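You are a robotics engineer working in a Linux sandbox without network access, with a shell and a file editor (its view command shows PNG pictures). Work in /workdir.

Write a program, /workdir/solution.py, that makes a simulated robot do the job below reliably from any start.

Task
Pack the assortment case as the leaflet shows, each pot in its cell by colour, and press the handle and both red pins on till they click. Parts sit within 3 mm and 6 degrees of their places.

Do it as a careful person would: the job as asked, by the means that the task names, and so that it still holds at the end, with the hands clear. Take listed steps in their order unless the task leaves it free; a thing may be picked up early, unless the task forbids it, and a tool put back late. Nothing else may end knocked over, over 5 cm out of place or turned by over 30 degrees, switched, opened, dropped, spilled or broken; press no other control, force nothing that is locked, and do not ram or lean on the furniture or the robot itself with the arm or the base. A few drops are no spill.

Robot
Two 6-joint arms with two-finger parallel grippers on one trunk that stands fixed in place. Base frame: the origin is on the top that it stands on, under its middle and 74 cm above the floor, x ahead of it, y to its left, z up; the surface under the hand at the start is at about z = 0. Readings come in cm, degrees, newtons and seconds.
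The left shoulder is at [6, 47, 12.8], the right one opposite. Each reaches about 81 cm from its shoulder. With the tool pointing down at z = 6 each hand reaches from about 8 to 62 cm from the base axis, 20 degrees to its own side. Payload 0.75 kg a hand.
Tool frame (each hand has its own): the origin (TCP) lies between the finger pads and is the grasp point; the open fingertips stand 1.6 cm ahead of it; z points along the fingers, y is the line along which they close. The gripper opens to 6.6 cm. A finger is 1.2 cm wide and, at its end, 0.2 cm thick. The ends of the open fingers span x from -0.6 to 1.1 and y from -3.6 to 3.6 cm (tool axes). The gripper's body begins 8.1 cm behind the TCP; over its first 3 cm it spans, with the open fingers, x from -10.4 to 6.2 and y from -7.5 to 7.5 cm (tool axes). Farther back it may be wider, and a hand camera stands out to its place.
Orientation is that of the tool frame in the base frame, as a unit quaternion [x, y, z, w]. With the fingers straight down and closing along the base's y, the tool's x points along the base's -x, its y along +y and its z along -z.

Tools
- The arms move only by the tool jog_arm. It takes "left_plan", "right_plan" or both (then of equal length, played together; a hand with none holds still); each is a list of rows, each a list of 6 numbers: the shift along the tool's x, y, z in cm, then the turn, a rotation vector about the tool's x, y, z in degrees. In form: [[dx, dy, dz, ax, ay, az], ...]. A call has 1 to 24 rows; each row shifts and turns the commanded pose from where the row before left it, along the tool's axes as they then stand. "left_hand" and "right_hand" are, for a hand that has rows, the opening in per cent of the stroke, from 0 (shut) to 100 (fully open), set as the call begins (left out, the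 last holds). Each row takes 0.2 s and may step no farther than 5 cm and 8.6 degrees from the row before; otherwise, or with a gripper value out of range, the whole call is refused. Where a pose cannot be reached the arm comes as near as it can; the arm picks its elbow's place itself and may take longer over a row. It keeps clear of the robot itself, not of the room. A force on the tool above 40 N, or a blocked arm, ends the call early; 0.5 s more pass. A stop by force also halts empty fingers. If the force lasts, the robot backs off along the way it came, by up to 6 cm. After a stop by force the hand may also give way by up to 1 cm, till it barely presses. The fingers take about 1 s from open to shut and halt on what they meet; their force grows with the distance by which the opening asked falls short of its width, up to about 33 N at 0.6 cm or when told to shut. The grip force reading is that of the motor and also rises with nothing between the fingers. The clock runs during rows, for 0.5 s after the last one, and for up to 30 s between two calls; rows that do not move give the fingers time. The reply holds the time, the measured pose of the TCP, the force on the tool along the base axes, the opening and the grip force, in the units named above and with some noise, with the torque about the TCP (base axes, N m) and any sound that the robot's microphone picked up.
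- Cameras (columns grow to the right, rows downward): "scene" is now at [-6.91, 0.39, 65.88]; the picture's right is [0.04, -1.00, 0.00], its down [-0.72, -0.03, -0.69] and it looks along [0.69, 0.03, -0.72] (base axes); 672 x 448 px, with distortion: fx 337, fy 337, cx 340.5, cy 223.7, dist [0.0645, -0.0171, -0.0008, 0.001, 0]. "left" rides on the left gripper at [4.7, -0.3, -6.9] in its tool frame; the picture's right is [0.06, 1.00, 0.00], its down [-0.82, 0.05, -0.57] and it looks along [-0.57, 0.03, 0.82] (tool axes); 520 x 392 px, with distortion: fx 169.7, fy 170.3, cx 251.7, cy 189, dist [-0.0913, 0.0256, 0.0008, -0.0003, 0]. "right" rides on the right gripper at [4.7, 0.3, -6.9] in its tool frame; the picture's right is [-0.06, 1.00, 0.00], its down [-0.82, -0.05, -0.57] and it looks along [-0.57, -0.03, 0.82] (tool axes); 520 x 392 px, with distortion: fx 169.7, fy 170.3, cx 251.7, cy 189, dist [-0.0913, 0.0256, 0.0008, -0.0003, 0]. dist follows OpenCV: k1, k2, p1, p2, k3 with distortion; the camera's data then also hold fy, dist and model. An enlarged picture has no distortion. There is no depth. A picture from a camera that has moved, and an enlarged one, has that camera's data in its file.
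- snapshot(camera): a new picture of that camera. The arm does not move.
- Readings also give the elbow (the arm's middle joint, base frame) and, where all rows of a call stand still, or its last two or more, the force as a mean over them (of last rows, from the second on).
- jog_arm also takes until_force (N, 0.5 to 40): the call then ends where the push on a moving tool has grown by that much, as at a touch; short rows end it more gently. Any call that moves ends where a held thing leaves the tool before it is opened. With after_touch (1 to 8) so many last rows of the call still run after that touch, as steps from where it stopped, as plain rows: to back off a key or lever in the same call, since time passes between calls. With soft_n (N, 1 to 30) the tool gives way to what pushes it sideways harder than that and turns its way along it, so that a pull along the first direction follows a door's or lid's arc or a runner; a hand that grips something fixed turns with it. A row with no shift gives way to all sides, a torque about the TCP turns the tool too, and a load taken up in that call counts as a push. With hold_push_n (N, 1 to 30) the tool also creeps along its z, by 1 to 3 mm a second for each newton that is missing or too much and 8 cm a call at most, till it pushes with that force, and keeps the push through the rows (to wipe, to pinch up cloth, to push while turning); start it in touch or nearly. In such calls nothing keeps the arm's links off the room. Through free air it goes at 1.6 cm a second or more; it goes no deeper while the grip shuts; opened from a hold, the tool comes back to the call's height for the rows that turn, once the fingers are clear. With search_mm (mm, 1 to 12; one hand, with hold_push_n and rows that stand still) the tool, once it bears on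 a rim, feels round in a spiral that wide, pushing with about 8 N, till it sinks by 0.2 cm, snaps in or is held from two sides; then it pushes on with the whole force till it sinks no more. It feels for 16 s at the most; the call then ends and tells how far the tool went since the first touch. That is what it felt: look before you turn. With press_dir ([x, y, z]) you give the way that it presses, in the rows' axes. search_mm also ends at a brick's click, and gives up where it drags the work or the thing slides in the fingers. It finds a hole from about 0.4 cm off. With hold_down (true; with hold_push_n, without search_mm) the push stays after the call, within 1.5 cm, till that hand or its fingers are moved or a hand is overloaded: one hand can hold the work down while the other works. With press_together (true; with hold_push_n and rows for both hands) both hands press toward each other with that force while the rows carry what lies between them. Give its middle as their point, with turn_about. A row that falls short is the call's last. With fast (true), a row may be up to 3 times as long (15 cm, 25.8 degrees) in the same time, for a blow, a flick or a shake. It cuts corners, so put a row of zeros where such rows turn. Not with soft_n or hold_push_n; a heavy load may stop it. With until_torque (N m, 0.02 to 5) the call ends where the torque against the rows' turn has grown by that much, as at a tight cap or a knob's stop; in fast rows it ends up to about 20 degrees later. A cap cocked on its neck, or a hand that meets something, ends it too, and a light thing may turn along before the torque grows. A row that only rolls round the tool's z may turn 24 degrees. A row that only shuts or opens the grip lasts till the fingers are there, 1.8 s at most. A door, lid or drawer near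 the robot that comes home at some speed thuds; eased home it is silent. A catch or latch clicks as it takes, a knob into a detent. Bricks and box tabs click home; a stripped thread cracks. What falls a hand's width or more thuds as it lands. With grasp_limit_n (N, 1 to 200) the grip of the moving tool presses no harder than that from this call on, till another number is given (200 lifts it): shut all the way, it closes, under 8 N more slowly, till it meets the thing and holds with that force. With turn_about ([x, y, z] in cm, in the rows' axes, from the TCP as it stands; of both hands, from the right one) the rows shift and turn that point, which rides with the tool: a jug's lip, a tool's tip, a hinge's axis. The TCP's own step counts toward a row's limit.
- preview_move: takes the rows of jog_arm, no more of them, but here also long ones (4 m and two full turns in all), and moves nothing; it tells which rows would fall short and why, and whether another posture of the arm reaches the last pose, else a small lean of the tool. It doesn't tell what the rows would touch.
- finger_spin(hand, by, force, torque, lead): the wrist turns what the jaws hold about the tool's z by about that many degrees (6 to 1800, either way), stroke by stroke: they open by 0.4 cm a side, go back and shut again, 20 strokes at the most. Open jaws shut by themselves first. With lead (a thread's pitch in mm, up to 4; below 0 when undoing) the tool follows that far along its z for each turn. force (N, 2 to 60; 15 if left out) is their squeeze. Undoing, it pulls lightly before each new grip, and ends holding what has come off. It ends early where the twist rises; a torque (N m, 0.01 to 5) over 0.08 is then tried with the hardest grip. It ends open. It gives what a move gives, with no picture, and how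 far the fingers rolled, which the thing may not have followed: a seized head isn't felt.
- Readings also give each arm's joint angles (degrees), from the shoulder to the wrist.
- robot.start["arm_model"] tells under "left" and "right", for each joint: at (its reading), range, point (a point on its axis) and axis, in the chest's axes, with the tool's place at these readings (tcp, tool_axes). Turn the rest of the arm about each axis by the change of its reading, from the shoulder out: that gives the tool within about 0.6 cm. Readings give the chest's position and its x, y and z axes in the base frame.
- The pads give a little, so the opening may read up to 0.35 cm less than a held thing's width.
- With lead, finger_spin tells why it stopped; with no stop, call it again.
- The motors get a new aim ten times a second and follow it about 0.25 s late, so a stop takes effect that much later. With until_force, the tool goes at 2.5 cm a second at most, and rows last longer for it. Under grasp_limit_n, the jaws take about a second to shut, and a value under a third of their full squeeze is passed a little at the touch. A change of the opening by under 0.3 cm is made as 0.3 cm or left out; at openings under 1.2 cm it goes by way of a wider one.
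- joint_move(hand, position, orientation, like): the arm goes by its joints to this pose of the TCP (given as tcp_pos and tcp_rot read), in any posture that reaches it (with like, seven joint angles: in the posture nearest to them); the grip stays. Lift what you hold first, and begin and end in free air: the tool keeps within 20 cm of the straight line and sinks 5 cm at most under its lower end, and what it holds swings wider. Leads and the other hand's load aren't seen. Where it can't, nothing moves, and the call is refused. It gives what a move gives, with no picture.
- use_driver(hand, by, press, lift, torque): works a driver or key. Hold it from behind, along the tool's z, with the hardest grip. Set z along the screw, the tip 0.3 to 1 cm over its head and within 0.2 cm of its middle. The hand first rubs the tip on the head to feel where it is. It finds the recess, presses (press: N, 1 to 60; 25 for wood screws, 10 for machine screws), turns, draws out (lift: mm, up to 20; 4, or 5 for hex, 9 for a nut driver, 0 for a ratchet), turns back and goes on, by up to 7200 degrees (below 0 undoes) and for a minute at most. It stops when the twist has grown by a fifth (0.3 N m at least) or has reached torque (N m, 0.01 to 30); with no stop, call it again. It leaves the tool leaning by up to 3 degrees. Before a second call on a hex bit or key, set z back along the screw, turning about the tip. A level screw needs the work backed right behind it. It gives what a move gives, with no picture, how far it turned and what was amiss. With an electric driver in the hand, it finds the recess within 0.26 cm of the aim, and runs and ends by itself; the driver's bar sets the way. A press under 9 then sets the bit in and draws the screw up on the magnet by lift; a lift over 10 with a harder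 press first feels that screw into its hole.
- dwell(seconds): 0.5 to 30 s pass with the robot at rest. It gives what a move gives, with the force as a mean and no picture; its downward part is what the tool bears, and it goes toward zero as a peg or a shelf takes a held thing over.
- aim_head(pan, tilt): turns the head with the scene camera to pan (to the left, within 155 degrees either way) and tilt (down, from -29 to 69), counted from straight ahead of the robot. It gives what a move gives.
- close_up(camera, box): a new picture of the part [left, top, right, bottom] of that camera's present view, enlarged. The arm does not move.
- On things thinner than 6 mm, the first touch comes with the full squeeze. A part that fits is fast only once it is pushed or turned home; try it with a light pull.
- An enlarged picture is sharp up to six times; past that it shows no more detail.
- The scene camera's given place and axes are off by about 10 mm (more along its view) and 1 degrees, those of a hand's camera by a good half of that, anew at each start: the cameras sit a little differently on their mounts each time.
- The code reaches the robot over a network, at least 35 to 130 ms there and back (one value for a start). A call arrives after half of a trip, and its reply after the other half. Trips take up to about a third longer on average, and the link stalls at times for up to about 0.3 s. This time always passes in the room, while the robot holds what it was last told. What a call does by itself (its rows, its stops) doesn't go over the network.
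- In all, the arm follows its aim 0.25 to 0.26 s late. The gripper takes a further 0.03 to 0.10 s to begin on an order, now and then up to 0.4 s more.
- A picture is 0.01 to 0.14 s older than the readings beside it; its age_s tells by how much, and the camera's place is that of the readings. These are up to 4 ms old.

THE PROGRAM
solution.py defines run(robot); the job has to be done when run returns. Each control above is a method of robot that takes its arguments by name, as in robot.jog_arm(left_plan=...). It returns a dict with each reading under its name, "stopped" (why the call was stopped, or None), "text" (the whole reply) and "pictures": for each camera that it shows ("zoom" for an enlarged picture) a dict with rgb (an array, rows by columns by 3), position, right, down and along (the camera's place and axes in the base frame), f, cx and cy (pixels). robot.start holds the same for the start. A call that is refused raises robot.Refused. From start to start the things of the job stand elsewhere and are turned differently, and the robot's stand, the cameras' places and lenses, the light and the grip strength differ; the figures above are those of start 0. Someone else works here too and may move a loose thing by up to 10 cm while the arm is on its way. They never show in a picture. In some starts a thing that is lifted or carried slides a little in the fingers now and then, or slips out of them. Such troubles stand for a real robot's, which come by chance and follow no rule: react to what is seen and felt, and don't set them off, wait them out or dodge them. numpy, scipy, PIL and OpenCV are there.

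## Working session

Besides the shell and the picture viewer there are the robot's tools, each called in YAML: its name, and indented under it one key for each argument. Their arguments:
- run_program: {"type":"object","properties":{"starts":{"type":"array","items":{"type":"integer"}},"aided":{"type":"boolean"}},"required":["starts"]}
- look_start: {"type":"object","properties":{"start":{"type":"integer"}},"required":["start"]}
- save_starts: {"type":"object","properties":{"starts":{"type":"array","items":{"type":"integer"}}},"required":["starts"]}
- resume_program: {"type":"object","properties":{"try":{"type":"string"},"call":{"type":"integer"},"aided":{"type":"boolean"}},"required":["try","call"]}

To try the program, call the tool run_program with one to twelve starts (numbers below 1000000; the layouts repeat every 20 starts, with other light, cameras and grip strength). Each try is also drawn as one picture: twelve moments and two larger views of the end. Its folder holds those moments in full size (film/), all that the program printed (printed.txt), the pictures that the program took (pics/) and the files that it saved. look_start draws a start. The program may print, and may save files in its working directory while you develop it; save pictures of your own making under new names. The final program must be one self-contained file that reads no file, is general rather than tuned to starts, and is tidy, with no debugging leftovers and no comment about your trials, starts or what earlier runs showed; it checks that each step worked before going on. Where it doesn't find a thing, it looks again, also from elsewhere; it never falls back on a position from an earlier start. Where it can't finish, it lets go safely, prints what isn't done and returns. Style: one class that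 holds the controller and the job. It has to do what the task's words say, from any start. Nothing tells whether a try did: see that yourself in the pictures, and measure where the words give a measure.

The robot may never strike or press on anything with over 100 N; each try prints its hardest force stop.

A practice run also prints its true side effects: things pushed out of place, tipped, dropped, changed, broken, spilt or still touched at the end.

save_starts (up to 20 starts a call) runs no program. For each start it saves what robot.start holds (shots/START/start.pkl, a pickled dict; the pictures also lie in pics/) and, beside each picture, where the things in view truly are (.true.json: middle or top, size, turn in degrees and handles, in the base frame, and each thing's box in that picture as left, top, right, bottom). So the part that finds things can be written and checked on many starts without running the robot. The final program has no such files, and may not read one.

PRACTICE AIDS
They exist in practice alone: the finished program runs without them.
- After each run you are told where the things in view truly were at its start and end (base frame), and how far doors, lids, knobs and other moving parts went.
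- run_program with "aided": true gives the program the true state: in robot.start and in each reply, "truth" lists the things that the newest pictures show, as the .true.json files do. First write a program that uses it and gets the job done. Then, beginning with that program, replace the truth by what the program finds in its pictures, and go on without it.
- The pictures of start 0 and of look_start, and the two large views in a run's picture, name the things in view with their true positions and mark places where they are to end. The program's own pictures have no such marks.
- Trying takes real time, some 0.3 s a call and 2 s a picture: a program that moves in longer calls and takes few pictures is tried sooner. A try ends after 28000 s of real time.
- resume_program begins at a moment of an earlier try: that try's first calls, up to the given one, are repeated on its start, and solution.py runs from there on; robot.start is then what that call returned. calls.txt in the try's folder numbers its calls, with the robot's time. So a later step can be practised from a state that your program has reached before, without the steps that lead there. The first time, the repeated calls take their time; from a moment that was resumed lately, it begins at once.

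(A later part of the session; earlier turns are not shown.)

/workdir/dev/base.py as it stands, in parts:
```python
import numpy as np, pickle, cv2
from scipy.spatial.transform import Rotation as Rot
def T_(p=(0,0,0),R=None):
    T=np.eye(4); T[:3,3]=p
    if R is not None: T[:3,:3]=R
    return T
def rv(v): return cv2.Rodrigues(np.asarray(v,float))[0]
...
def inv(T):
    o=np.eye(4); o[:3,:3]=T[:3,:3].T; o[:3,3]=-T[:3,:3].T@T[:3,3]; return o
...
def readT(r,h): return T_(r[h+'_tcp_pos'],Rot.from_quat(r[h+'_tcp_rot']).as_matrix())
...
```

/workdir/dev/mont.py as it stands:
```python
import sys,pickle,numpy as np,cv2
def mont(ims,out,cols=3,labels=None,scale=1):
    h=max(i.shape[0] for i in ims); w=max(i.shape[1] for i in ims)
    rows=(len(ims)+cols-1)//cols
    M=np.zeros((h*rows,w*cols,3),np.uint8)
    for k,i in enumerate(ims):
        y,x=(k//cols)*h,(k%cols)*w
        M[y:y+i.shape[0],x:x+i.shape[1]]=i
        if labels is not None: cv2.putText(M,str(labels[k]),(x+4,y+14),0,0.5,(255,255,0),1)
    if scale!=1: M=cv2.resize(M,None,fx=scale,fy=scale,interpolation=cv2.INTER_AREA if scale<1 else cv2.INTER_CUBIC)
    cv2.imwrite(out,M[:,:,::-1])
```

View /tmp/a.png

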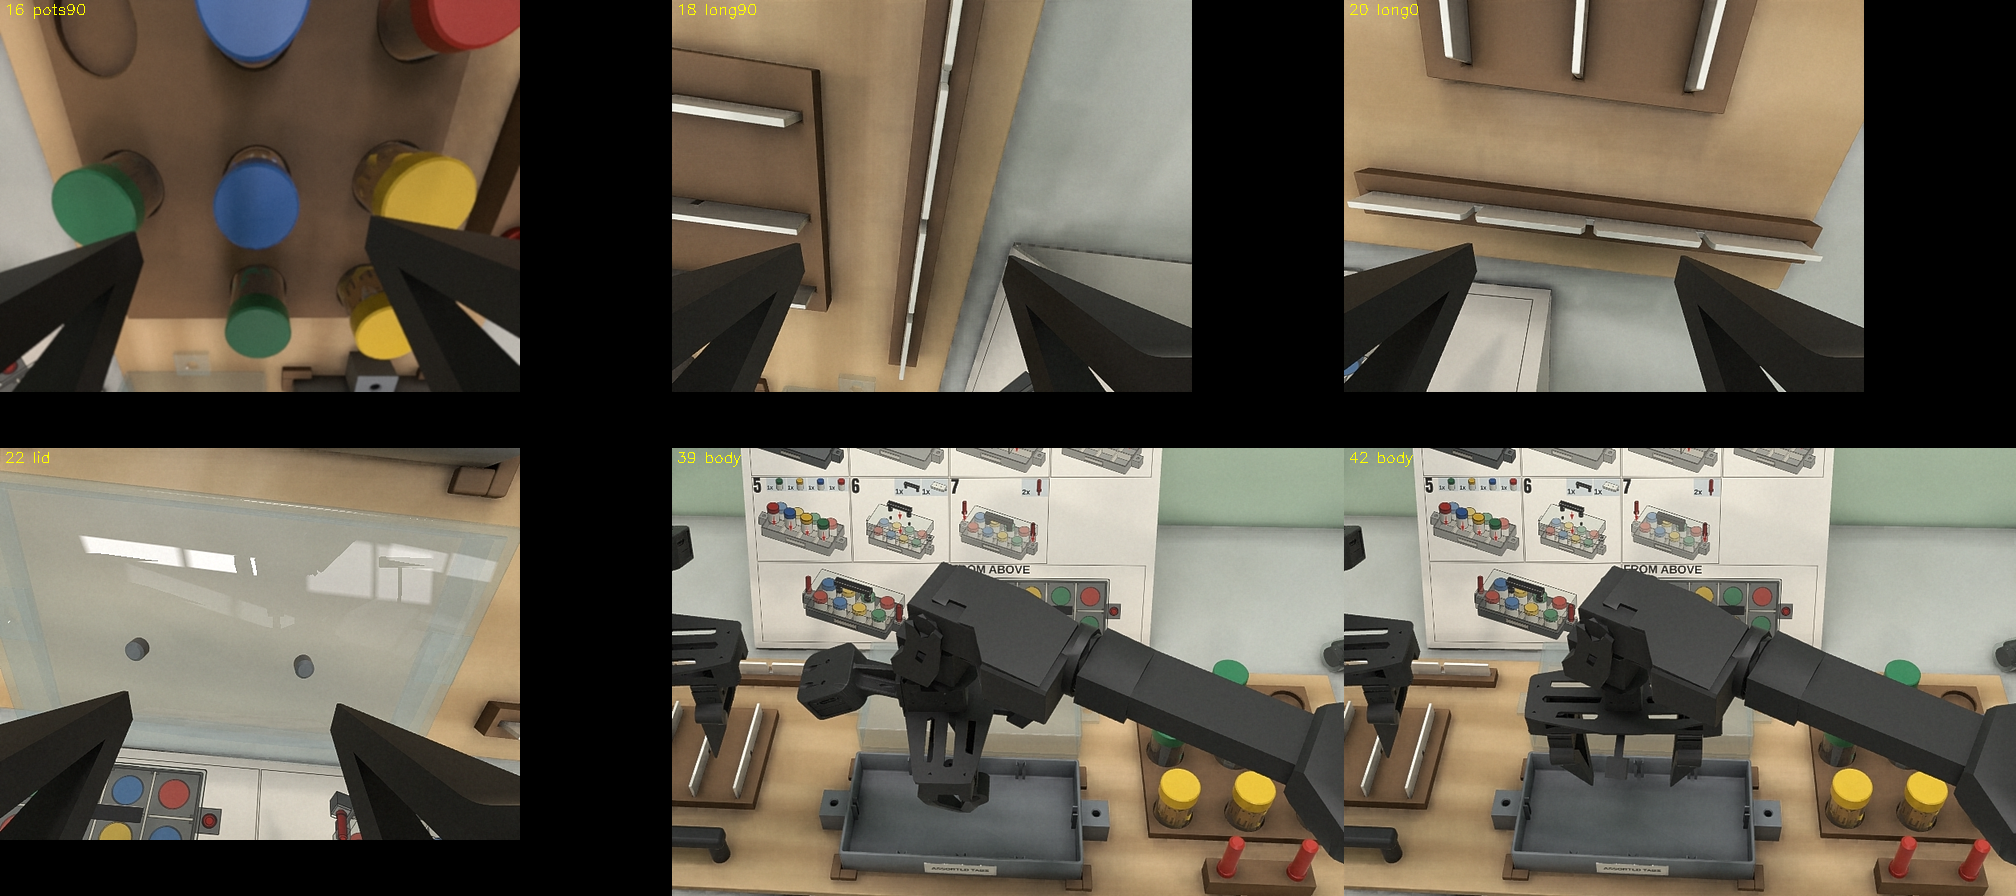

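```bash
cd /workdir; cat > dev/rough.py <<'E'
import sys,json; sys.path.insert(0,'/workdir/dev')
from base import *
from scipy.optimize import least_squares
def cam(n):
    j=json.load(open(f'/workdir/runs/002_start0/pics/{n:03d}_zoom.json')); return j
j=cam(9); T0=T_(j['position'],Rot.from_matrix(np.array([j['right'],j['down'],j['along']]).T).as_matrix())
obs=[(9,153,43,47,38.25,3.5),(9,493,52,47,18.75,3.5),(9,243,119,41.85,31.5,3.5),(9,315,122,41.85,27.5,3.5),(9,388,125,41.85,23.5,3.5),(9,188,271,32.15,31.5,3.5),(9,266,274,32.15,27.5,3.5),(9,346,276,32.15,23.5,3.5),
(10,281,92,45.4,-21.5,6.1),(10,192,171,39,-15.3,6.1),(10,298,175,39,-21.5,6.1),(10,404,178,39,-27.7,6.1),(10,205,262,32.6,-15.3,6.1),(10,317,265,32.6,-21.5,6.1),(10,431,270,32.6,-27.7,6.1),(10,291,347,26.5,-18.7,7.6),(10,402,352,26.5,-24.3,7.6)]
def TT(x): return T_(T0[:3,3]+x[:3],rv(x[3:])@T0[:3,:3])
def res(x):
    T=inv(TT(x)); o=[]
    for n,u,v,*P in obs:
        c=cam(n); p=T[:3,:3]@P+T[:3,3]; o+=[c['f']*p[0]/p[2]+c['cx']-u,c['f']*p[1]/p[2]+c['cy']-v]
    return np.r_[o,x[:3]*0.5]
s=least_squares(res,np.zeros(6)); T=TT(s.x)
def m(tag,n,u,v,z=None,x=None):
    c=cam(n); d=T[:3,:3]@[(u-c['cx'])/c['f'],(v-c['cy'])/c['f'],1]
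    P=T[:3,3]+d*((z-T[2,3])/d[2] if x is None else (x+31.2-T[0,3])/d[0])
    print(tag.ljust(22),(P-[31.2,3,0]).round(2))
if __name__=='__main__':
    print(s.x.round(3),np.abs(s.fun).mean())
    for a in [('board far left',9,172,37,.9),('board near left',9,-2,442,.9),('board far right',10,429,98,.9),('board right',10,535,440,.9),
    ('longrack top near L',9,149,69,2.2),('longrack top near R',9,509,79,2.2),('longrack far R',9,510,61,2.2),('longrack bot near R',9,506,94,.9),
    ('short rack bot nearL',9,166,305,.9),('short rack bot nearR',9,382,313,.9),('short top nearL',9,163,294,1.9),('short top nearR',9,381,302,1.9),('short top farR',9,426,134,1.9),('short top farL',9,223,127,1.9),
    ('pot rack bot nearL',10,159,342,.9),('pot rack bot nearR',10,457,353,.9),('pot top nearL',10,158,335,1.5),('pot top nearR',10,459,346,1.5),('pot top farL',10,136,108,1.5),('pot top farR',10,394,115,1.5),
    ('pin bot nearL',10,244,426,.9),('pin bot nearR',10,408,432,.9),('pin top nearL',10,241,405,2.6),('pin top nearR',10,411,411,2.6),('pin top farL',10,239,374,2.6),('pin top farR',10,403,379,2.6),
    ('case rim nearL',11,149,344,3.9),('case rim farL',11,205,14,3.9),('case rim nearR',12,459,383,3.9),('case rim farR',12,446,40,3.9),('in nearL',11,160,337,3.9),('floor farL',11,224,73,1.15),('floor farR',12,425,104,1.15),
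    ('lug topL far',11,97,140,3.5),('lug topL near',11,83,222,3.5),('lug botL near',11,94,268,.9),('lug hole L',11,130,182,3.5),('lug topR far',12,540,176,3.5),('lug topR near',12,545,260,3.5),('lug botR',12,537,307,.9),('lug hole R',12,501,217,3.5),
    ('block',11,131,349,1.7),('block',11,119,425,1.7),('block',11,150,427,1.7),('block',11,206,429,1.7),('block',11,207,402,1.7),('block bot',11,206,439,.9),('block far',11,188,36,1.7),('block far',11,178,96,1.7),
    ('rib',11,374,33,3.9),('rib',11,407,35,3.9),('rib',11,552,39,3.9),('rib',11,582,40,3.9),('rib bot',11,378,91,1.15),('rib bot',11,409,92,1.15),
    ('peg L',13,378,128,5.4),('peg R',14,207,135,5.4),('lid top nearL',13,112,293,4.6),('lid top nearR',14,460,318,4.6),('lid top farR',14,446,18,4.6),('lid top farL',13,163,3,4.6),('lid bot nearL',13,127,368,.9),('lid bot nearR',14,451,397,.9),
    ('tab L',13,85,172,1.2),('tab L',13,72,243,1.2),('tab hole',13,116,209,1.2),('tab R',14,516,199,1.2),('tab R',14,520,272,1.2),('tab hole',14,479,236,1.2),
    ('leaflet bot L',3,54,432,0.),('leaflet bot R',3,600,438,0.),('nb board farL',10,548,138,.9),('nb board L',10,640,340,.9)]: m(*a)
E
python3 dev/rough.py
```

```text
[-1.16  -0.684  1.356  0.021  0.011  0.014] 0.568327067647439
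board far left         [18.63 35.84  0.9 ]
board near left        [-7.23 35.88  0.9 ]
board far right        [ 18.65 -36.2    0.9 ]
board right            [ -5.9  -36.05   0.9 ]
longrack top near L    [15.02 35.61  2.2 ]
longrack top near R    [15.08 14.88  2.2 ]
longrack far R         [16.42 15.05  2.2 ]
longrack bot near R    [15.05 15.23  0.9 ]
short rack bot nearL   [ 0.54 30.25  0.9 ]
short rack bot nearR   [ 0.56 19.1   0.9 ]
short top nearL        [ 0.57 30.11  1.9 ]
short top nearR        [ 0.59 18.96  1.9 ]
short top farR         [11.24 18.88  1.9 ]
short top farL         [11.27 30.25  1.9 ]
pot rack bot nearL     [ -0.79 -16.21   0.9 ]
pot rack bot nearR     [ -0.74 -33.18   0.9 ]
pot top nearL          [ -0.69 -16.08   1.5 ]
pot top nearR          [ -0.63 -33.14   1.5 ]
pot top farL           [ 16.48 -16.25   1.5 ]
pot top farR           [ 16.54 -33.25   1.5 ]
pin bot nearL          [ -5.81 -20.39   0.9 ]
pin bot nearR          [ -5.75 -29.29   0.9 ]
pin top nearL          [ -5.45 -19.96   2.6 ]
pin top nearR          [ -5.38 -29.06   2.6 ]
pin top farL           [ -3.58 -20.11   2.6 ]
pin top farR           [ -3.48 -29.06   2.6 ]
case rim nearL         [-5.04 10.09  3.9 ]
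case rim farL          [ 5.13 10.1   3.9 ]
case rim nearR         [ -5.2 -10.1   3.9]
case rim farR          [  5.13 -10.19   3.9 ]
in nearL               [-4.83  9.84  3.9 ]
floor farL             [5.04 9.85 1.15]
floor farR             [ 4.85 -9.81  1.15]
lug topL far           [ 1.17 12.53  3.5 ]
lug topL near          [-1.36 12.47  3.5 ]
lug botL near          [-1.22 12.57  0.9 ]
lug hole L             [-0.1  11.42  3.5 ]
lug topR far           [  1.15 -12.54   3.5 ]
lug topR near          [ -1.38 -12.51   3.5 ]
lug botR               [ -1.27 -12.59   0.9 ]
lug hole R             [ -0.15 -11.45   3.5 ]
block                  [-4.02 11.    1.7 ]
block                  [-6.17 10.97  1.7 ]
block                  [-6.19 10.16  1.7 ]
block                  [-6.18  8.71  1.7 ]
block                  [-5.43  8.79  1.7 ]
block bot              [-6.05  8.82  0.9 ]
block far              [ 5.89 10.95  1.7 ]
block far              [ 3.85 10.93  1.7 ]
rib                    [4.69 5.32 3.9 ]
rib                    [4.66 4.4  3.9 ]
rib                    [4.7  0.38 3.9 ]
rib                    [ 4.7  -0.45  3.9 ]
rib bot                [4.62 5.38 1.15]
rib bot                [4.63 4.5  1.15]
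peg L                  [12.72  3.56  5.4 ]
peg R                  [12.75 -3.65  5.4 ]
lid top nearL          [ 7.33 10.35  4.6 ]
lid top nearR          [  7.36 -10.45   4.6 ]
lid top farR           [ 18.12 -10.5    4.6 ]
lid top farL           [17.94 10.35  4.6 ]
lid bot nearL          [ 7.52 10.37  0.9 ]
lid bot nearR          [  7.42 -10.52   0.9 ]
tab L                  [14.23 12.51  1.2 ]
tab L                  [11.6 12.5  1.2]
tab hole               [12.89 11.4   1.2 ]
tab R                  [ 14.21 -12.63   1.2 ]
tab R                  [ 11.57 -12.6    1.2 ]
tab hole               [ 12.81 -11.5    1.2 ]
leaflet bot L          [20.91 23.85  0.  ]
leaflet bot R          [ 21.88 -18.51   0.  ]
nb board farL          [ 15.45 -43.11   0.9 ]
nb board L             [  0.58 -43.84   0.9 ]
```

```bash
cd /workdir; python3 - <<'E'
import sys,glob; sys.path.insert(0,'/workdir/dev')
from mont import *
ims=[];lab=[]
for i,h in[(0,'left'),(3,'right'),(6,'left'),(9,'right')]:
    p=pickle.load(open(f'shots/{i}/start.pkl','rb'))['pictures'][h]
    K=np.array([[p['f'],0,p['cx']],[0,p['fy'],p['cy']],[0,0,1]])
    im=cv2.undistort(p['rgb'],K,p['dist'])
    im=(255*(im/255.)**0.5).astype(np.uint8)
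    ims.append(cv2.resize(im[110:392,60:460],None,fx=1.9,fy=1.9,interpolation=cv2.INTER_CUBIC)); lab.append(f'{i}{h}')
mont(ims,'/tmp/a.png',2,lab)
E
```

```text
(no output)
```

View /tmp/a.png

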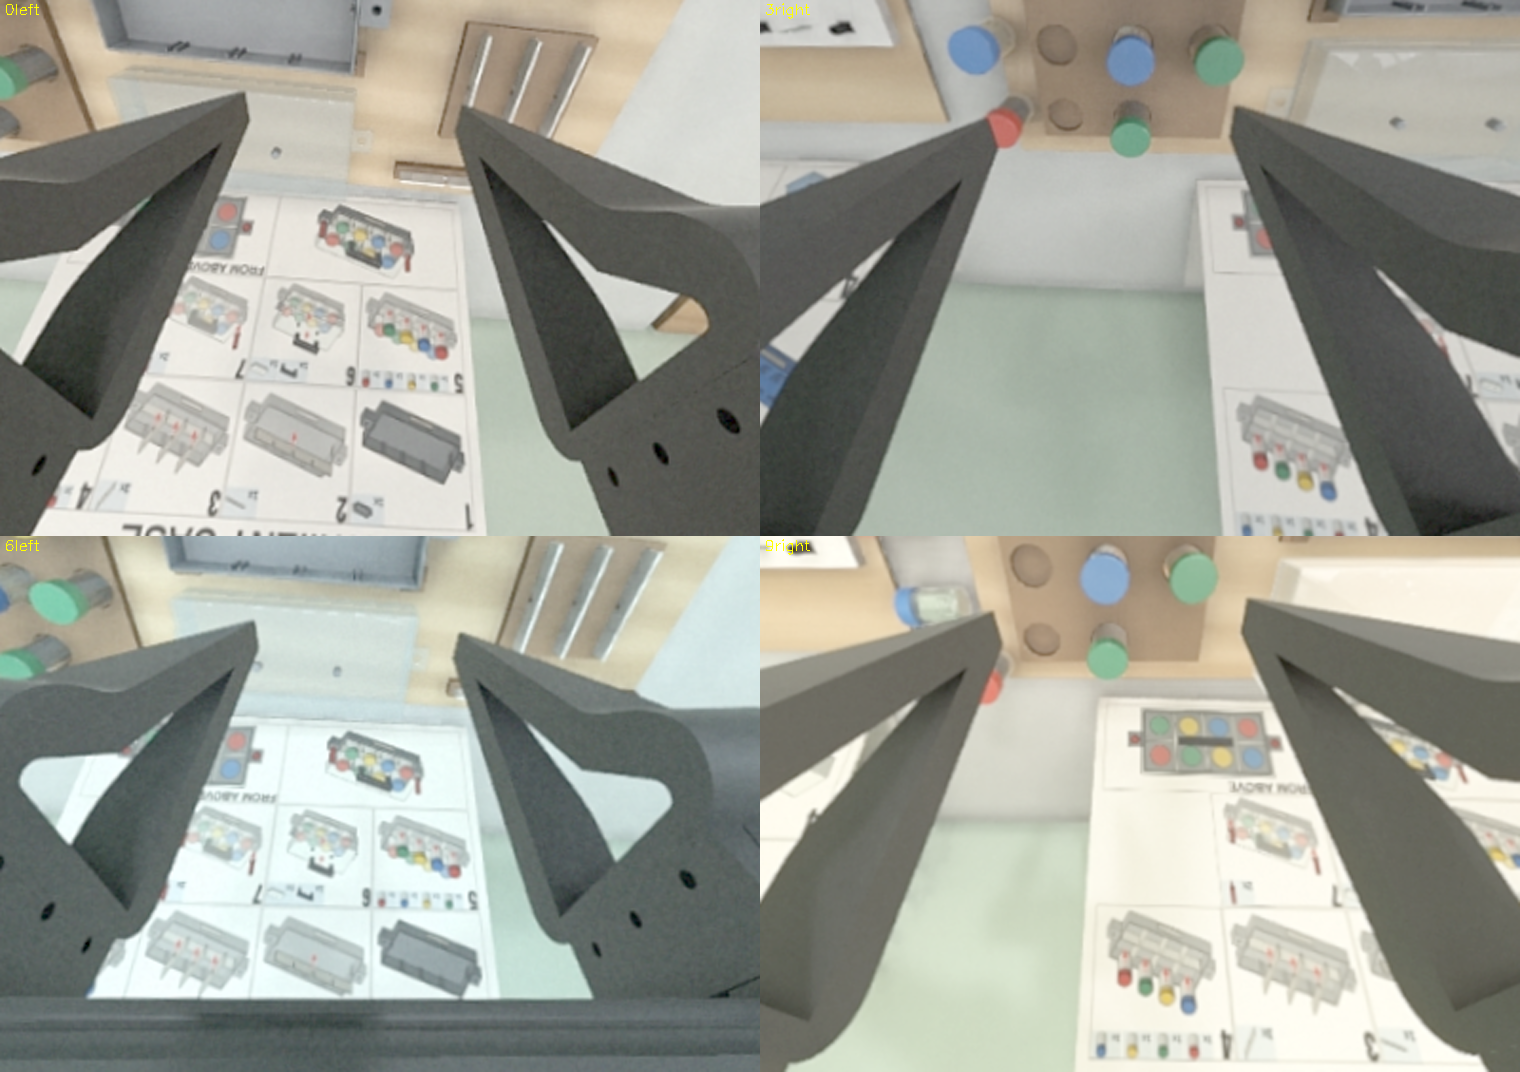

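```bash
cd /workdir; python3 - <<'E'
import sys; sys.path.insert(0,'/workdir/dev')
from base import *
np.set_printoptions(suppress=True,precision=2,linewidth=200)
for i in range(20):
    s=pickle.load(open(f'shots/{i}/start.pkl','rb')); o=f'{i:2d}'
    for h in('left','right'):
        p=s['pictures'][h]; T=inv(readT(s,h))@T_(p['position'],np.array([p['right'],p['down'],p['along']]).T)
        o+=f"  {T[:3,3]} r{T[:3,0]} a{T[:3,2]}"
    print(o,p['cx'],p['cy'],p['dist'][:2],np.array(s['left_tcp_pos']).round(0),s['arm_model']['left']['point'][1],s['chest position'][2])
E
```

```text
 0  [ 4.74 -0.31 -6.82] r[0.06 1.   0.  ] a[-0.57  0.03  0.82]  [ 4.71  0.34 -6.89] r[-0.06  1.    0.  ] a[-0.57 -0.04  0.82] 251.7 189.0 [-0.09  0.03] [32. 14. 22.] [6.0, 47.0, 0.0] 12.8
 1  [ 4.72 -0.3  -6.82] r[ 0.06  1.   -0.  ] a[-0.57  0.03  0.82]  [ 4.71  0.39 -6.89] r[-0.06  1.   -0.  ] a[-0.57 -0.04  0.82] 251.7 189.0 [-0.09  0.03] [33. 13. 22.] [6.0, 47.0, 0.0] 12.8
 2  [ 4.74 -0.27 -6.81] r[0.06 1.   0.  ] a[-0.58  0.03  0.82]  [ 4.71  0.34 -6.87] r[-0.06  1.   -0.  ] a[-0.57 -0.03  0.82] 251.7 189.0 [-0.09  0.03] [33. 14. 25.] [6.0, 47.0, 0.0] 12.78
 3  [ 4.73 -0.27 -6.83] r[0.06 1.   0.  ] a[-0.57  0.03  0.82]  [ 4.7   0.38 -6.84] r[-0.06  1.   -0.  ] a[-0.57 -0.03  0.82] 251.7 189.0 [-0.09  0.03] [34. 10. 22.] [6.0, 47.0, 0.0] 12.79
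 4  [ 4.74 -0.27 -6.83] r[0.06 1.   0.  ] a[-0.57  0.03  0.82]  [ 4.72  0.36 -6.88] r[-0.06  1.    0.  ] a[-0.58 -0.04  0.82] 251.7 189.0 [-0.09  0.03] [35.  4. 22.] [6.0, 47.0, 0.0] 12.8
 5  [ 4.75 -0.26 -6.83] r[0.06 1.   0.  ] a[-0.57  0.03  0.82]  [ 4.72  0.4  -6.87] r[-0.06  1.    0.  ] a[-0.57 -0.03  0.82] 251.7 189.0 [-0.09  0.03] [34. 11. 22.] [6.0, 47.0, 0.0] 12.8
 6  [ 4.75 -0.28 -6.8 ] r[0.06 1.   0.  ] a[-0.58  0.03  0.82]  [ 4.7   0.34 -6.86] r[-0.06  1.    0.  ] a[-0.58 -0.04  0.82] 251.7 189.0 [-0.09  0.03] [34.  8. 22.] [6.0, 47.0, 0.0] 12.78
 7  [ 4.75 -0.28 -6.83] r[0.06 1.   0.  ] a[-0.57  0.03  0.82]  [ 4.69  0.38 -6.86] r[-0.06  1.    0.  ] a[-0.57 -0.04  0.82] 251.7 189.0 [-0.09  0.03] [29.  0. 22.] [6.0, 47.0, 0.0] 12.79
 8  [ 4.74 -0.27 -6.81] r[ 0.06  1.   -0.  ] a[-0.57  0.04  0.82]  [ 4.7   0.35 -6.9 ] r[-0.06  1.   -0.  ] a[-0.57 -0.03  0.82] 251.7 189.0 [-0.09  0.03] [36. 21. 22.] [6.0, 47.0, 0.0] 12.8
 9  [ 4.76 -0.28 -6.85] r[0.06 1.   0.  ] a[-0.57  0.03  0.82]  [ 4.7   0.34 -6.87] r[-0.06  1.   -0.  ] a[-0.57 -0.04  0.82] 251.7 189.0 [-0.09  0.03] [36. 20. 22.] [6.0, 47.0, 0.0] 12.81
10  [ 4.73 -0.27 -6.81] r[ 0.06  1.   -0.  ] a[-0.57  0.03  0.82]  [ 4.7   0.38 -6.86] r[-0.06  1.    0.  ] a[-0.57 -0.03  0.82] 251.7 189.0 [-0.09  0.03] [34.  9. 22.] [6.0, 47.0, 0.0] 12.81
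11  [ 4.78 -0.24 -6.79] r[0.06 1.   0.  ] a[-0.58  0.03  0.82]  [ 4.71  0.39 -6.87] r[-0.06  1.    0.  ] a[-0.57 -0.04  0.82] 251.7 189.0 [-0.09  0.03] [33. 12. 22.] [6.0, 47.0, 0.0] 12.81
12  [ 4.75 -0.29 -6.83] r[0.06 1.   0.  ] a[-0.57  0.03  0.82]  [ 4.69  0.36 -6.88] r[-0.06  1.   -0.  ] a[-0.57 -0.04  0.82] 251.7 189.0 [-0.09  0.03] [36. 21. 22.] [6.0, 47.0, 0.0] 12.79
13  [ 4.73 -0.27 -6.83] r[ 0.06  1.   -0.  ] a[-0.57  0.04  0.82]  [ 4.71  0.35 -6.86] r[-0.06  1.   -0.  ] a[-0.57 -0.03  0.82] 251.7 189.0 [-0.09  0.03] [33. 13. 27.] [6.0, 47.0, 0.0] 12.79
14  [ 4.74 -0.26 -6.83] r[0.06 1.   0.  ] a[-0.57  0.03  0.82]  [ 4.69  0.35 -6.86] r[-0.06  1.    0.  ] a[-0.57 -0.03  0.82] 251.7 189.0 [-0.09  0.03] [34. 10. 24.] [6.0, 47.0, 0.0] 12.82
15  [ 4.74 -0.29 -6.82] r[ 0.06  1.   -0.  ] a[-0.57  0.04  0.82]  [ 4.7   0.36 -6.87] r[-0.06  1.   -0.  ] a[-0.57 -0.03  0.82] 251.7 189.0 [-0.09  0.03] [28.  8. 28.] [6.0, 47.0, 0.0] 12.81
16  [ 4.74 -0.25 -6.79] r[0.06 1.   0.  ] a[-0.58  0.03  0.82]  [ 4.69  0.39 -6.88] r[-0.06  1.   -0.  ] a[-0.57 -0.03  0.82] 251.7 189.0 [-0.09  0.03] [33. 13. 25.] [6.0, 47.0, 0.0] 12.8
17  [ 4.72 -0.3  -6.85] r[0.06 1.   0.  ] a[-0.57  0.03  0.82]  [ 4.71  0.38 -6.86] r[-0.06  1.    0.  ] a[-0.57 -0.04  0.82] 251.7 189.0 [-0.09  0.03] [32. 15. 24.] [6.0, 47.0, 0.0] 12.81
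18  [ 4.75 -0.27 -6.83] r[0.06 1.   0.  ] a[-0.57  0.03  0.82]  [ 4.7   0.35 -6.9 ] r[-0.06  1.   -0.  ] a[-0.57 -0.03  0.82] 251.7 189.0 [-0.09  0.03] [33. 13. 22.] [6.0, 47.0, 0.0] 12.78
19  [ 4.73 -0.28 -6.81] r[ 0.06  1.   -0.  ] a[-0.57  0.03  0.82]  [ 4.71  0.35 -6.91] r[-0.06  1.   -0.  ] a[-0.57 -0.03  0.82] 251.7 189.0 [-0.09  0.03] [33. 13. 25.] [6.0, 47.0, 0.0] 12.79
```

```bash
mkdir -p /workdir/src; cd /workdir; cat > src/10_head.py <<'E'
"""Packs the assortment case: dividers, pots, handle, lid and locking pins.

Lengths are in cm.  Poses are 4x4 matrices in the kit frame, whose origin lies on the table
under the middle of the case, with x toward the leaflet, y to the left and z up.
"""
import itertools

import cv2
import numpy as np
from scipy.spatial.transform import Rotation

X, Y, Z = np.eye(3)
HANDS = ("left", "right")


def turn(vector):
    return cv2.Rodrigues(np.asarray(vector, float))[0]


def about(axis, degrees):
    return turn(np.asarray(axis, float) * np.radians(degrees))


def pose(position=(0, 0, 0), rotation=None):
    T = np.eye(4)
    T[:3, 3] = position
    if rotation is not None:
        T[:3, :3] = rotation
    return T


def inverse(T):
    return pose(-T[:3, :3].T @ T[:3, 3], T[:3, :3].T)


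def carry(T, points):
    return np.asarray(points, float) @ T[:3, :3].T + T[:3, 3]


def nudge(twist):
    return pose(twist[:3], turn(twist[3:]))


def gap(A, B):
    """The shift and turn, in A's axes, that lead from pose A to pose B."""
    D = inverse(A) @ B
    return np.r_[D[:3, 3], Rotation.from_matrix(D[:3, :3]).as_rotvec()]


def unit(v):
    v = np.asarray(v, float)
    return v / np.maximum(np.linalg.norm(v, axis=-1, keepdims=True), 1e-12)


def spread(shift, degrees):
    """A square root of a pose's covariance, from standard deviations along and about its axes."""
    return np.diag(np.r_[np.ones(3) * shift, np.radians(np.ones(3) * degrees)])


def box(xs, ys, zs, material, rounding=0.0):
    corners = list(itertools.product(sorted(xs), sorted(ys), sorted(zs)))
    return "block", np.array(corners, float), material, rounding


def rod(x, y, zs, radius, material, rounding=0.0):
    return "rod", np.array([x, y, *zs, radius], float), material, rounding


# Typical colours.  "blind" stands for surfaces whose outline or look is not known well.
COLOURS = {
    "table": (165, 170, 168), "board": (195, 152, 100), "rack": (112, 80, 54),
    "case": (108, 114, 122), "hole": (30, 32, 36), "white": (215, 212, 200),
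    "black": (34, 35, 36), "glass": (150, 165, 168), "jar": (85, 85, 80),
    "red": (200, 45, 40), "yellow": (215, 170, 30), "green": (40, 125, 75), "blue": (35, 90, 175),
    "blind": (60, 60, 60),
}
MATERIALS = list(COLOURS)
PALETTE = np.array(list(COLOURS.values()), float)
GLASS, BLIND = MATERIALS.index("glass"), MATERIALS.index("blind")
# Turns a step in log colour into brightness and two hue parts; brightness counts for less.
HUE = np.array([[0.14, 0.14, 0.14], [0.707, 0.0, -0.707], [-0.408, 0.816, -0.408]]).T
E
cat > src/30_vision.py <<'E'
    # ------------------------------------------------------------------ the world model

    def place(self, name, T, parent=None, solids=None):
        """Puts a named frame at a pose in its parent, and gives it a shape if solids are named."""
        self.frames[name] = (parent, T)
        if solids is not None:
            self.shapes[name] = self.prepare(solids)

    def where(self, name):
        parent, T = self.frames[name]
        return T if parent is None else self.where(parent) @ T

    def rides_on(self, name, other):
        return name is not None and (name == other or self.rides_on(self.frames[name][0], other))

    @staticmethod
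    def prepare(solids):
        """Works out the faces of blocks and rods and a dense set of points along their edges."""
        solids = sorted(solids, key=lambda solid: solid[0])
        planes, rods, edges, hull = [], [], [], []

        def add(points, along, first, second, length):
            n = len(points)
            stretch = len(edges) * 32 + (np.arange(n) * np.ceil(length / 4) // n)
            if material != "blind" and length < 100:
                parts = [np.broadcast_to(v, (n, 3)) for v in (points, along, first, second)]
                edges.append(np.column_stack(parts + [np.full(n, rounding), np.full(n, index),
                                                      stretch, np.full(n, length / n)]))

        for index, (kind, size, material, rounding) in enumerate(solids):
            if kind == "block":
                cube, faces = size.reshape(2, 2, 2, 3), {}
                for axis, side in itertools.product(range(3), range(2)):
                    a, b, c, d = np.take(cube, side, axis).reshape(4, 3)
                    normal, middle = unit(np.cross(d - a, c - b)), (a + b + c + d) / 4
                    normal = normal * np.sign(normal @ (middle - size.mean(0)))
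                    faces[axis, side] = np.r_[normal, normal @ middle]
                planes.append(list(faces.values()))
                for (i, j), s, t in itertools.product(((0, 1), (0, 2), (1, 2)), range(2), range(2)):
                    a, b = np.take(np.take(cube, t, j), s, i)
                    length = np.linalg.norm(b - a)
                    n = int(min(length, 100) / 0.08) + 1
                    points = a + np.outer((np.arange(n) + 0.5) / n, b - a)
                    add(points, unit(b - a), faces[i, s][:3], faces[j, t][:3], length)
                hull += list(size)
            else:
                x, y, low, high, radius = size
                rods.append(np.r_[size, material == "blind"])
                n = int(radius * 20) + 4
                for (z, side), quarter in itertools.product(((low, -1), (high, 1)), range(4)):
                    angle = (quarter + np.arange(n) / n) * np.pi / 2
                    out = np.column_stack([np.cos(angle), np.sin(angle), 0 * angle])
                    add([x, y, z] + radius * out, np.cross(Z, out), side * Z, out, radius * np.pi / 2)
                hull += list(box((x - radius, x + radius), (y - radius, y + radius), (low, high), "")[1])
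        middle = (np.min(hull, 0) + np.max(hull, 0)) / 2
        return {"solids": solids, "planes": np.array(planes, np.float32).reshape(-1, 6, 4),
                "rods": np.array(rods).reshape(-1, 6), "edges": np.vstack(edges + [np.zeros((0, 16))]),
                "materials": np.array([MATERIALS.index(solid[2]) for solid in solids]),
                "middle": middle, "radius": np.linalg.norm(hull - middle, axis=1).max()}

    @staticmethod
    def pierce(shape, eye, rays):
        """Where rays enter each solid of a shape: distances (inf for a miss) and face normals."""
        rays = np.where(np.abs(rays) < 1e-9, 1e-9, rays)
        planes, rods = shape["planes"], shape["rods"]
        slope = planes[:, :, :3] @ rays.T.astype(np.float32)
        slope[slope == 0] = 1e-9
        cross = (planes[:, :, 3] - planes[:, :, :3] @ eye.astype(np.float32))[:, :, None] / slope
        entries = np.where(slope < 0, cross, -np.inf)
        enter, leave = entries.max(1), np.where(slope > 0, cross, np.inf).min(1)
        normals = np.take_along_axis(planes[:, :, :3], entries.argmax(1)[:, :, None], 1)
        offset = eye[:2] - rods[:, :2]
        a, b = (rays[:, :2] ** 2).sum(1), offset @ rays[:, :2].T
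        room = b * b - a * ((offset ** 2).sum(1) - rods[:, 4] ** 2)[:, None]
        root = np.sqrt(np.maximum(room, 0))
        caps = (rods[:, 2:4, None] - eye[2]) / rays[:, 2]
        wall = (-b - root) / a
        radial = (offset[:, None] + wall[:, :, None] * rays[:, :2]) / rods[:, 4, None, None]
        radial = np.concatenate([radial, 0 * wall[:, :, None]], 2)
        facing = np.where((wall > caps.min(1))[:, :, None], radial, -np.sign(rays[:, 2:]) * Z)
        enter = np.vstack([enter, np.maximum(wall, caps.min(1))])
        leave = np.vstack([leave, np.minimum((-b + root) / a, caps.max(1))])
        return np.where((enter < leave) & (enter > 0), enter, np.inf), np.vstack([normals, facing])

    def render(self, picture, pixels):
        """Casts rays through pixels: the solid each meets, its material and its expected colour."""
        C, n = self.where(picture["frame"]), len(pixels)
        rays = self.rays(picture, pixels)
        depth, tint = np.full(n, np.inf), np.full(n, np.inf)
        solid, material, up = np.full(n, -1), np.full(n, BLIND), np.zeros(n)
        for number, (name, shape) in enumerate(self.shapes.items()):
            T = self.where(name)
            toward = carry(T, shape["middle"]) - C[:3, 3]
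            near = np.flatnonzero(toward @ toward - np.maximum(rays @ toward, 0) ** 2 < shape["radius"] ** 2)
            if not len(near):
                continue
            reach, normals = self.pierce(shape, carry(inverse(T), C[:3, 3]), rays[near] @ T[:3, :3])
            clear = shape["materials"] == GLASS
            tint[near] = np.minimum(tint[near], reach[clear].min(0, initial=np.inf))
            reach[clear] = np.inf
            first, column = reach.argmin(0), np.arange(len(near))
            closer = reach[first, column] < depth[near]
            hit, first, column = near[closer], first[closer], column[closer]
            depth[hit], solid[hit] = reach[first, column], number * 1000 + first
            material[hit], up[hit] = shape["materials"][first], normals[first, column] @ T[2, :3]
        colour = PALETTE[material] * (0.6 + 0.4 * np.maximum(up, 0))[:, None]
        tinted = tint < depth
        colour[tinted] = 0.65 * colour[tinted] + 0.35 * PALETTE[GLASS]
        return solid, material, colour, tinted

    # ------------------------------------------------------------------ fitting the model to pictures

    def project(self, picture, points):
        p = carry(inverse(self.where(picture["frame"])), points)
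        return p[..., :2] / np.maximum(p[..., 2:], 1e-3) * picture["f"] + picture["centre"]

    def rays(self, picture, pixels):
        flat = (np.atleast_2d(pixels) - picture["centre"]) / picture["f"]
        return unit(np.column_stack([flat, np.ones(len(flat))])) @ self.where(picture["frame"])[:3, :3].T

    def outline(self, name, eye):
        """Edge points of a shape that face the eye: place, direction, solid, stretch and spacing."""
        shape, T = self.shapes[name], self.where(name)
        eye, E = carry(inverse(T), eye), shape["edges"]
        view = unit(E[:, :3] - eye)
        first, second = (E[:, 6:9] * view).sum(1) < 0, (E[:, 9:12] * view).sum(1) < 0
        corner, rim = E[:, 6:9] + E[:, 9:12], unit(np.cross(E[:, 3:6], view))
        out = np.where((first & second)[:, None], unit(corner), rim * np.sign((rim * corner).sum(1))[:, None])
        rows = [np.column_stack([E[:, :3] + E[:, 12:13] * (out - corner), E[:, 3:6], E[:, 13:]])[first | second]]
        for k, (x, y, low, high, radius, blind) in enumerate(shape["rods"]):
            distance, n = np.hypot(eye[0] - x, eye[1] - y), int((high - low) / 0.08)
            for side in (-1, 1) if distance > radius and n and not blind else ():
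                angle = np.arctan2(eye[1] - y, eye[0] - x) + side * np.arccos(radius / distance)
                row = [x + radius * np.cos(angle), y + radius * np.sin(angle), low, 0, 0, 1,
                       len(shape["planes"]) + k, -4 * k - 2 + side, 0.08]
                rows.append(row + np.outer(np.arange(n) + 0.5, np.eye(9)[2] * (high - low) / n))
        rows = np.vstack(rows)
        return carry(T, rows[:, :3]), rows[:, 3:6] @ T[:3, :3].T, rows[:, 6].astype(int), rows[:, 7], rows[:, 8]

    def probes(self, picture, names):
        """The model's edge points that the picture should show, with the colour step across each."""
        C, size = self.where(picture["frame"]), np.array(picture["rgb"].shape[1::-1])
        found = []
        for name in names:
            number = list(self.shapes).index(name)
            points, along, solid, stretch, spacing = self.outline(name, C[:3, 3])
            pixels = self.project(picture, points)
            run = (self.project(picture, points + 0.01 * along) - pixels) * 100
            pitch = np.clip(self.shapes[name]["radius"], 2.5, 6.0)
            keep = (np.arange(len(points)) * 0.618034 % 1 < np.linalg.norm(run, axis=1) * spacing / pitch)
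            keep &= ((pixels > 4) & (pixels < size - 5)).all(1) & ((points - C[:3, 3]) @ C[:3, 2] > 2)
            found.append(np.column_stack([points, pixels, unit(run) @ [[0, 1], [-1, 0]], number * 1000 + solid,
                                          number * 1e6 + stretch, self.shapes[name]["materials"][solid]])[keep])
        F = np.vstack(found)
        pixels, normals, own = F[:, 3:5], F[:, 5:7], F[:, 7].astype(int)
        solid, material, colour, tinted = (v.reshape(2, len(F), *v.shape[1:]) for v in self.render(
            picture, np.vstack([pixels - 1.2 * normals, pixels + 1.2 * normals])))
        step = (np.log(colour[1] + 12) - np.log(colour[0] + 12)) @ HUE
        seen = np.where(F[:, 9] == GLASS, tinted[0] != tinted[1], (solid == own).any(0))
        seen &= (material != BLIND).all(0) & (np.linalg.norm(step, axis=1) > 0.1)
        return {"points": F[seen, :3], "pixels": pixels[seen], "normals": normals[seen], "step": step[seen],
                "solid": own[seen], "stretch": F[seen, 8]}

    @staticmethod
    def edge_hits(picture, probes, reach):
        """The best few picture edges across each probe: their offsets in pixels and their worth."""
        normals, expected = probes["normals"], probes["step"]
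        half = int(reach.max()) + 4
        line = probes["pixels"][:, None] + np.arange(-half, half + 1)[:, None] * normals[:, None]
        along = (normals @ [[0, 1], [-1, 0]])[:, None]
        profile = sum(cv2.remap(picture["rgb"], (line + k * along).astype(np.float32), None, cv2.INTER_LINEAR,
                                borderMode=cv2.BORDER_REPLICATE) for k in (-1.5, 0, 1.5)) / 3
        profile = cv2.GaussianBlur(profile, (5, 1), 0.8)
        sharp = np.linalg.norm(profile[:, 3:-1] - profile[:, 1:-3], axis=2)
        step = (np.log(profile[:, 5:-1] + 12) - np.log(profile[:, 1:-5] + 12)) @ HUE
        agree = np.maximum((step * unit(expected)[:, None]).sum(2), 0)
        worth = (agree / (np.linalg.norm(step, axis=2) + 1e-6)) ** 2
        worth *= np.minimum(agree / (0.5 * np.linalg.norm(expected, axis=1))[:, None], 1) ** 2
        before, peak, after = sharp[:, :-2], sharp[:, 1:-1], sharp[:, 2:]
        offsets = np.arange(3 - half, half - 2) + np.clip(
            (after - before) / np.maximum(2 * (2 * peak - before - after), 1e-6), -0.5, 0.5)
        worth *= (peak >= before) & (peak > after) & (np.abs(offsets) < reach[:, None])
        best = np.argsort(-worth, 1)[:, :4]
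        return np.take_along_axis(offsets, best, 1), np.take_along_axis(worth, best, 1)

    def sensitivity(self, picture, probes, free):
        """How far each probe moves across its edge, in pixels, per twist of each free frame."""
        C, points, normals = self.where(picture["frame"]), probes["points"], probes["normals"]
        p = carry(inverse(C), points)
        slope = np.column_stack([normals, -(normals * p[:, :2]).sum(1) / p[:, 2]]) * picture["f"] / p[:, 2:]
        slope, columns = slope @ C[:3, :3].T, []
        for frame in free:
            T = self.where(frame)
            moves = np.array([self.rides_on(name, frame) for name in self.shapes], float)
            sign = moves[probes["solid"] // 1000] - self.rides_on(picture["frame"], frame)
            local = slope @ T[:3, :3] * sign[:, None]
            columns += [local, np.cross(carry(inverse(T), points), local)]
        return np.hstack(columns), picture["f"] / p[:, 2]

    def fit(self, pictures, names, free, tries=24):
        """Moves the free frames till the edges of the named shapes lie on those in the pictures.

        free maps each frame to a square root of its pose's covariance.  Returns these roots as they
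        are afterwards, and for each shape the share and the count of its edge points that matched.
        """
        starts = {frame: self.frames[frame][1] for frame in free}
        root = block_diag(*free.values())
        state, identity = np.zeros(root.shape[1]), np.eye(root.shape[1])
        information, result = identity, {name: (0.0, 0) for name in names}
        for looseness, count in ((1.0, tries), (0.15, 4), (0.0, 1)):
            rows = []
            for picture in pictures:
                probes = self.probes(picture, names)
                if len(probes["solid"]):
                    J, scale = self.sensitivity(picture, probes, free)
                    A = J @ root
                    reach = np.minimum(3 * looseness * np.linalg.norm(A, axis=1), 70) + 4
                    _, stretch, counts = np.unique(probes["stretch"], return_inverse=True, return_counts=True)
                    share = 1 / (1 + counts[stretch] * (0.15 + (0.02 * scale) ** 2))
                    rows.append((A, *self.edge_hits(picture, probes, reach), share, scale, probes["solid"]))
            if not rows:
                break
            A, offsets, worth, share, scale, solid = (np.concatenate(column) for column in zip(*rows))
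            sway, blur = np.linalg.norm(A, axis=1) * looseness, np.hypot(0.8, 0.025 * scale)
            guesses = self.random.normal(size=(count, len(state))) * looseness
            guesses[0] = 0
            for heat in (0.5, 0.35, 0.25, 0.17, 0.11, 0.07, 0.04, 0.02, 0, 0):
                width = np.hypot(blur, heat * sway)
                miss = offsets - (guesses @ A.T)[:, :, None]
                belief = worth * np.exp(-0.5 * (miss / width[:, None]) ** 2)
                total = belief.sum(2) + 1e-9
                weight = total / (total + 0.15) * share * (blur / width) ** 2 / 0.4
                matrices = identity + (A.T * weight[:, None]) @ A
                pull = (weight * (belief * miss).sum(2) / total) @ A - state - guesses
                guesses = guesses + np.linalg.solve(matrices, pull[:, :, None])[:, :, 0]
            best = np.argmax(np.log1p(total / 0.15) @ np.sqrt(share) - 0.5 * ((state + guesses) ** 2).sum(1))
            state, information = state + guesses[best], matrices[best]
            for frame, twist in zip(free, (root @ state).reshape(-1, 6)):
                self.frames[frame] = (self.frames[frame][0], starts[frame] @ nudge(twist))
            for name in names:
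                matched = total[best][solid // 1000 == list(self.shapes).index(name)] > 0.2
                result[name] = (matched.mean() if len(matched) else 0.0, int(matched.sum()))
        after = root @ np.linalg.cholesky(np.linalg.inv(information))
        roots = {frame: np.linalg.qr(after[6 * k:6 * k + 6].T, "r").T for k, frame in enumerate(free)}
        return roots, result

E
sed -i 's/^from scipy.spatial.transform import Rotation/from scipy.linalg import block_diag\nfrom scipy.spatial.transform import Rotation/' src/10_head.py
cat > dev/vis.py <<'E'
import sys,pickle,json,glob,time
sys.path.insert(0,'/workdir/dev')
from mont import mont
exec(open('/workdir/src/10_head.py').read()+'\nclass V:\n'+open('/workdir/src/30_vision.py').read())
np.set_printoptions(suppress=True,precision=2,linewidth=200)
def newV():
    v=V(); v.frames={}; v.shapes={}; v.random=np.random.default_rng(0); return v
def camT(p):
    U,_,W=np.linalg.svd(np.array([p['right'],p['down'],p['along']]).T); return pose(p['position'],U@W)
def mkpic(p,frame):
    rgb=p['rgb']
    if 'dist' in p:
        K=np.array([[p['f'],0,p['cx']],[0,p['fy'],p['cy']],[0,0,1]]); N=K.copy(); N[1,1]=p['f']
        rgb=cv2.undistort(rgb,K,np.array(p['dist']),None,N)
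    return dict(rgb=rgb.astype(np.float32),f=p['f'],centre=np.array([p['cx'],p['cy']]),frame=frame)
def overlay(v,pic,names,k=1):
    im=cv2.resize(pic['rgb'].astype(np.uint8),None,fx=k,fy=k,interpolation=cv2.INTER_CUBIC)
    pr=v.probes(pic,names)
    if len(pr['solid']):
        o,w=v.edge_hits(pic,pr,np.full(len(pr['solid']),4.))
        ok=((np.abs(o)<1.5)&(w>0.25)).any(1)
        for p,g in zip(pr['pixels'],ok):
            q=((p+.5)*k-.5).round().astype(int); im[q[1]:q[1]+1+(k>1),q[0]:q[0]+1+(k>1)]=(0,255,0) if g else (255,0,255)
    return im
E
cat > dev/geom.py <<'E'
from vis import *
G=dict(bx0=-7.2,bx1=18.6,by0=-36.1,by1=35.85,
 lx0=14.95,lx1=16.65,ly0=15.2,ly1=35.8,lz=2.0,
 sx0=0.5,sx1=11.1,sy0=19.,sy1=30.,sz=1.9,
 px0=-0.75,px1=16.4,py0=-33.1,py1=-16.0,pz=1.5,
 nx0=-5.7,nx1=-3.7,ny0=-29.,ny1=-20.,nz=2.8,
 cx=5.15,cy=10.1,wall=0.25,cz=3.9,floor=1.15,lugx=1.25,lugy=12.5,lugz=3.6,holey=11.4,holer=0.42,
 kx0=5.25,kx1=6.05,ky0=10.2,ky1=11.0,kxs=3.95,kys=8.75,kz=1.7,
 ribg=0.22,ribt=0.2,ribd=0.5,ribz=3.6,pitch=4.9,
 capr=1.65,capz=3.9,jarr=1.5,
 hl=4.5,hw=0.8,hb=2.3,hy=3.55,hr=0.68,
 pinr=0.55,colr=0.75,col0=1.7,col1=2.2,
 lidx=5.5,lidy=10.45,lidz=3.8,pegr=0.35,tabx=1.3,tabz=0.25,
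 lp=0.,dummy=0)
S=(-1,1)
def fixture(g):
    return [box((g['bx0'],g['bx1']),(g['by0'],g['by1']),(0,.9),'board'),
      box((g['lx0'],g['lx1']),(g['ly0'],g['ly1']),(.9,g['lz']),'rack'),
      box((g['sx0'],g['sx1']),(g['sy0'],g['sy1']),(.9,g['sz']),'rack'),
      box((g['px0'],g['px1']),(g['py0'],g['py1']),(.9,g['pz']),'rack'),
      box((g['nx0'],g['nx1']),(g['ny0'],g['ny1']),(.9,g['nz']),'rack')]+[
      b for s in S for t in S for b in (box((s*g['kxs'],s*g['kx1']),(t*g['ky0'],t*g['ky1']),(.9,g['kz']),'rack',.08),)+((box((s*g['kx0'],s*g['kx1']),(t*g['kys'],t*g['ky0']),(.9,g['kz']),'rack',.08),) if s<0 else ())]
def case(g):
    x,y,w,z=g['cx'],g['cy'],g['wall'],g['cz']
    o=[box((-x+.1,x-.1),(-y+.1,y-.1),(.9,g['floor']),'case')]
    for s in S:
        o+=[box((s*x,s*(x-w)),(-y,y),(.9,z),'case',.1),box((-x,x),(s*y,s*(y-w)),(.9,z),'case',.1),
            box((-g['lugx'],g['lugx']),(s*y,s*g['lugy']),(.9,g['lugz']),'case'),rod(0,s*g['holey'],(g['lugz']-.02,g['lugz']+.005),g['holer'],'hole')]
        for t in S:
            o+=[box((t*g['ribg'],t*(g['ribg']+g['ribt'])),(s*(y-w),s*(y-w-g['ribd'])),(1,g['ribz']),'case')]
            o+=[box((s*(x-w),s*(x-w-g['ribd'])),(k*g['pitch']+t*g['ribg'],k*g['pitch']+t*(g['ribg']+g['ribt'])),(1,g['ribz']),'case') for k in(-1,0,1)]
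    return o
def pot(g,c): return [rod(0,0,(g['capz'],5),g['capr'],c,.06),rod(0,0,(0,g['capz']),g['jarr'],'jar')]
def handle(g): return [box((-g['hw'],g['hw']),(-g['hl'],g['hl']),(g['hb'],3.6),'black',.25)]+[rod(0,s*g['hy'],(0,g['hb']),g['hr'],'black') for s in S]
def pin(g): return [rod(0,0,(g['col1'],6.4),g['pinr'],'red',.15),rod(0,0,(g['col0'],g['col1']),g['colr'],'red'),rod(0,0,(0,g['col0']),.35,'red')]
def lid(g): return [box((-g['lidx'],g['lidx']),(-g['lidy'],g['lidy']),(0,g['lidz']),'glass',.1)]+[b for s in S for b in(rod(0,s*g['hy'],(g['lidz'],4.5),g['pegr'],'case',.06),box((-g['tabx'],g['tabx']),(s*g['lidy'],s*12.5),(0,g['tabz']),'glass'))]
def short(g): return [box((-4.85,4.85),(-.15,.15),(0,2.4),'white')]
def long_(g): return [box((-.15,.15),(-9.75,9.75),(0,2.4),'white')]
def builders(truth,origin):
    B={'table':(lambda g:[box((-100,100),(-200,200),(-1,0),'table')],pose()),'fixture':(fixture,pose()),'case':(case,pose())}
    for i,t in enumerate(truth):
        n=t['name']; c=np.array(t['centre'])-origin; c[2]=t['foot_top_z'][0]
        if t['tilt']!=0: continue
        f={'long divider':long_,'short divider':short,'clear case lid':lid,'black case handle':handle,'red locking pin':pin}.get(n) or (lambda g,n=n:pot(g,n.split('-')[0]))
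        if n!='assortment case': B[n.split()[-1 if 'divider' not in n else 0]+str(i)]=(f,pose(c,about(Z,t['yaw']+90) if n in('clear case lid','black case handle') else None))
    return B
E
cat > dev/t1.py <<'E'
from geom import *
truth=json.load(open('/workdir/shots/0/pics/000_scene.true.json'))['things']
O=np.array([31.2,3,0]); v=newV(); B=builders(truth,O)
for n,(f,T) in B.items(): v.place(n,T,None,f(G))
names=[n for n in B if n!='table']
pics=[]
for n in (8,9,10,11,12,13,14,15,16):
    p=json.load(open(f'/workdir/runs/002_start0/pics/{n:03d}_zoom.json')); p['rgb']=cv2.imread(f'/workdir/runs/002_start0/pics/{n:03d}_zoom.png')[:,:,::-1].copy()
    pics.append(mkpic(p,'scene'))
T=pose(-O)@camT(p); v.place('scene',T)
t=time.time(); r=v.fit(pics[:3],names,{'scene':spread(1.2,1.)},40); print(time.time()-t,{k:(round(a,2),b) for k,(a,b) in r[1].items()})
print(gap(T,v.where('scene')))
mont([overlay(v,p,names) for p in pics[1:3]+pics[3:4]+pics[5:6]+pics[7:]],'/tmp/a.png',2)
E
cd dev; python3 t1.py
```

```text
0.5321495532989502 {'fixture': (np.float64(0.58), 826), 'case': (np.float64(0.74), 710), 'long0': (np.float64(0.91), 139), 'short1': (np.float64(0.97), 72), 'short2': (np.float64(0.99), 73), 'short3': (np.float64(0.97), 72), 'pot4': (np.float64(0.73), 71), 'pot5': (np.float64(0.55), 60), 'pot6': (np.float64(0.62), 57), 'pot7': (np.float64(0.71), 75), 'pot9': (np.float64(0.73), 72), 'pot10': (np.float64(0.62), 62), 'pot11': (np.float64(0.62), 80), 'lid12': (np.float64(0.41), 102), 'handle13': (np.float64(0.57), 42), 'pin14': (np.float64(0.46), 40), 'pin15': (np.float64(0.47), 43)}
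[ 0.7  -0.26 -1.51 -0.01 -0.03  0.  ]
```

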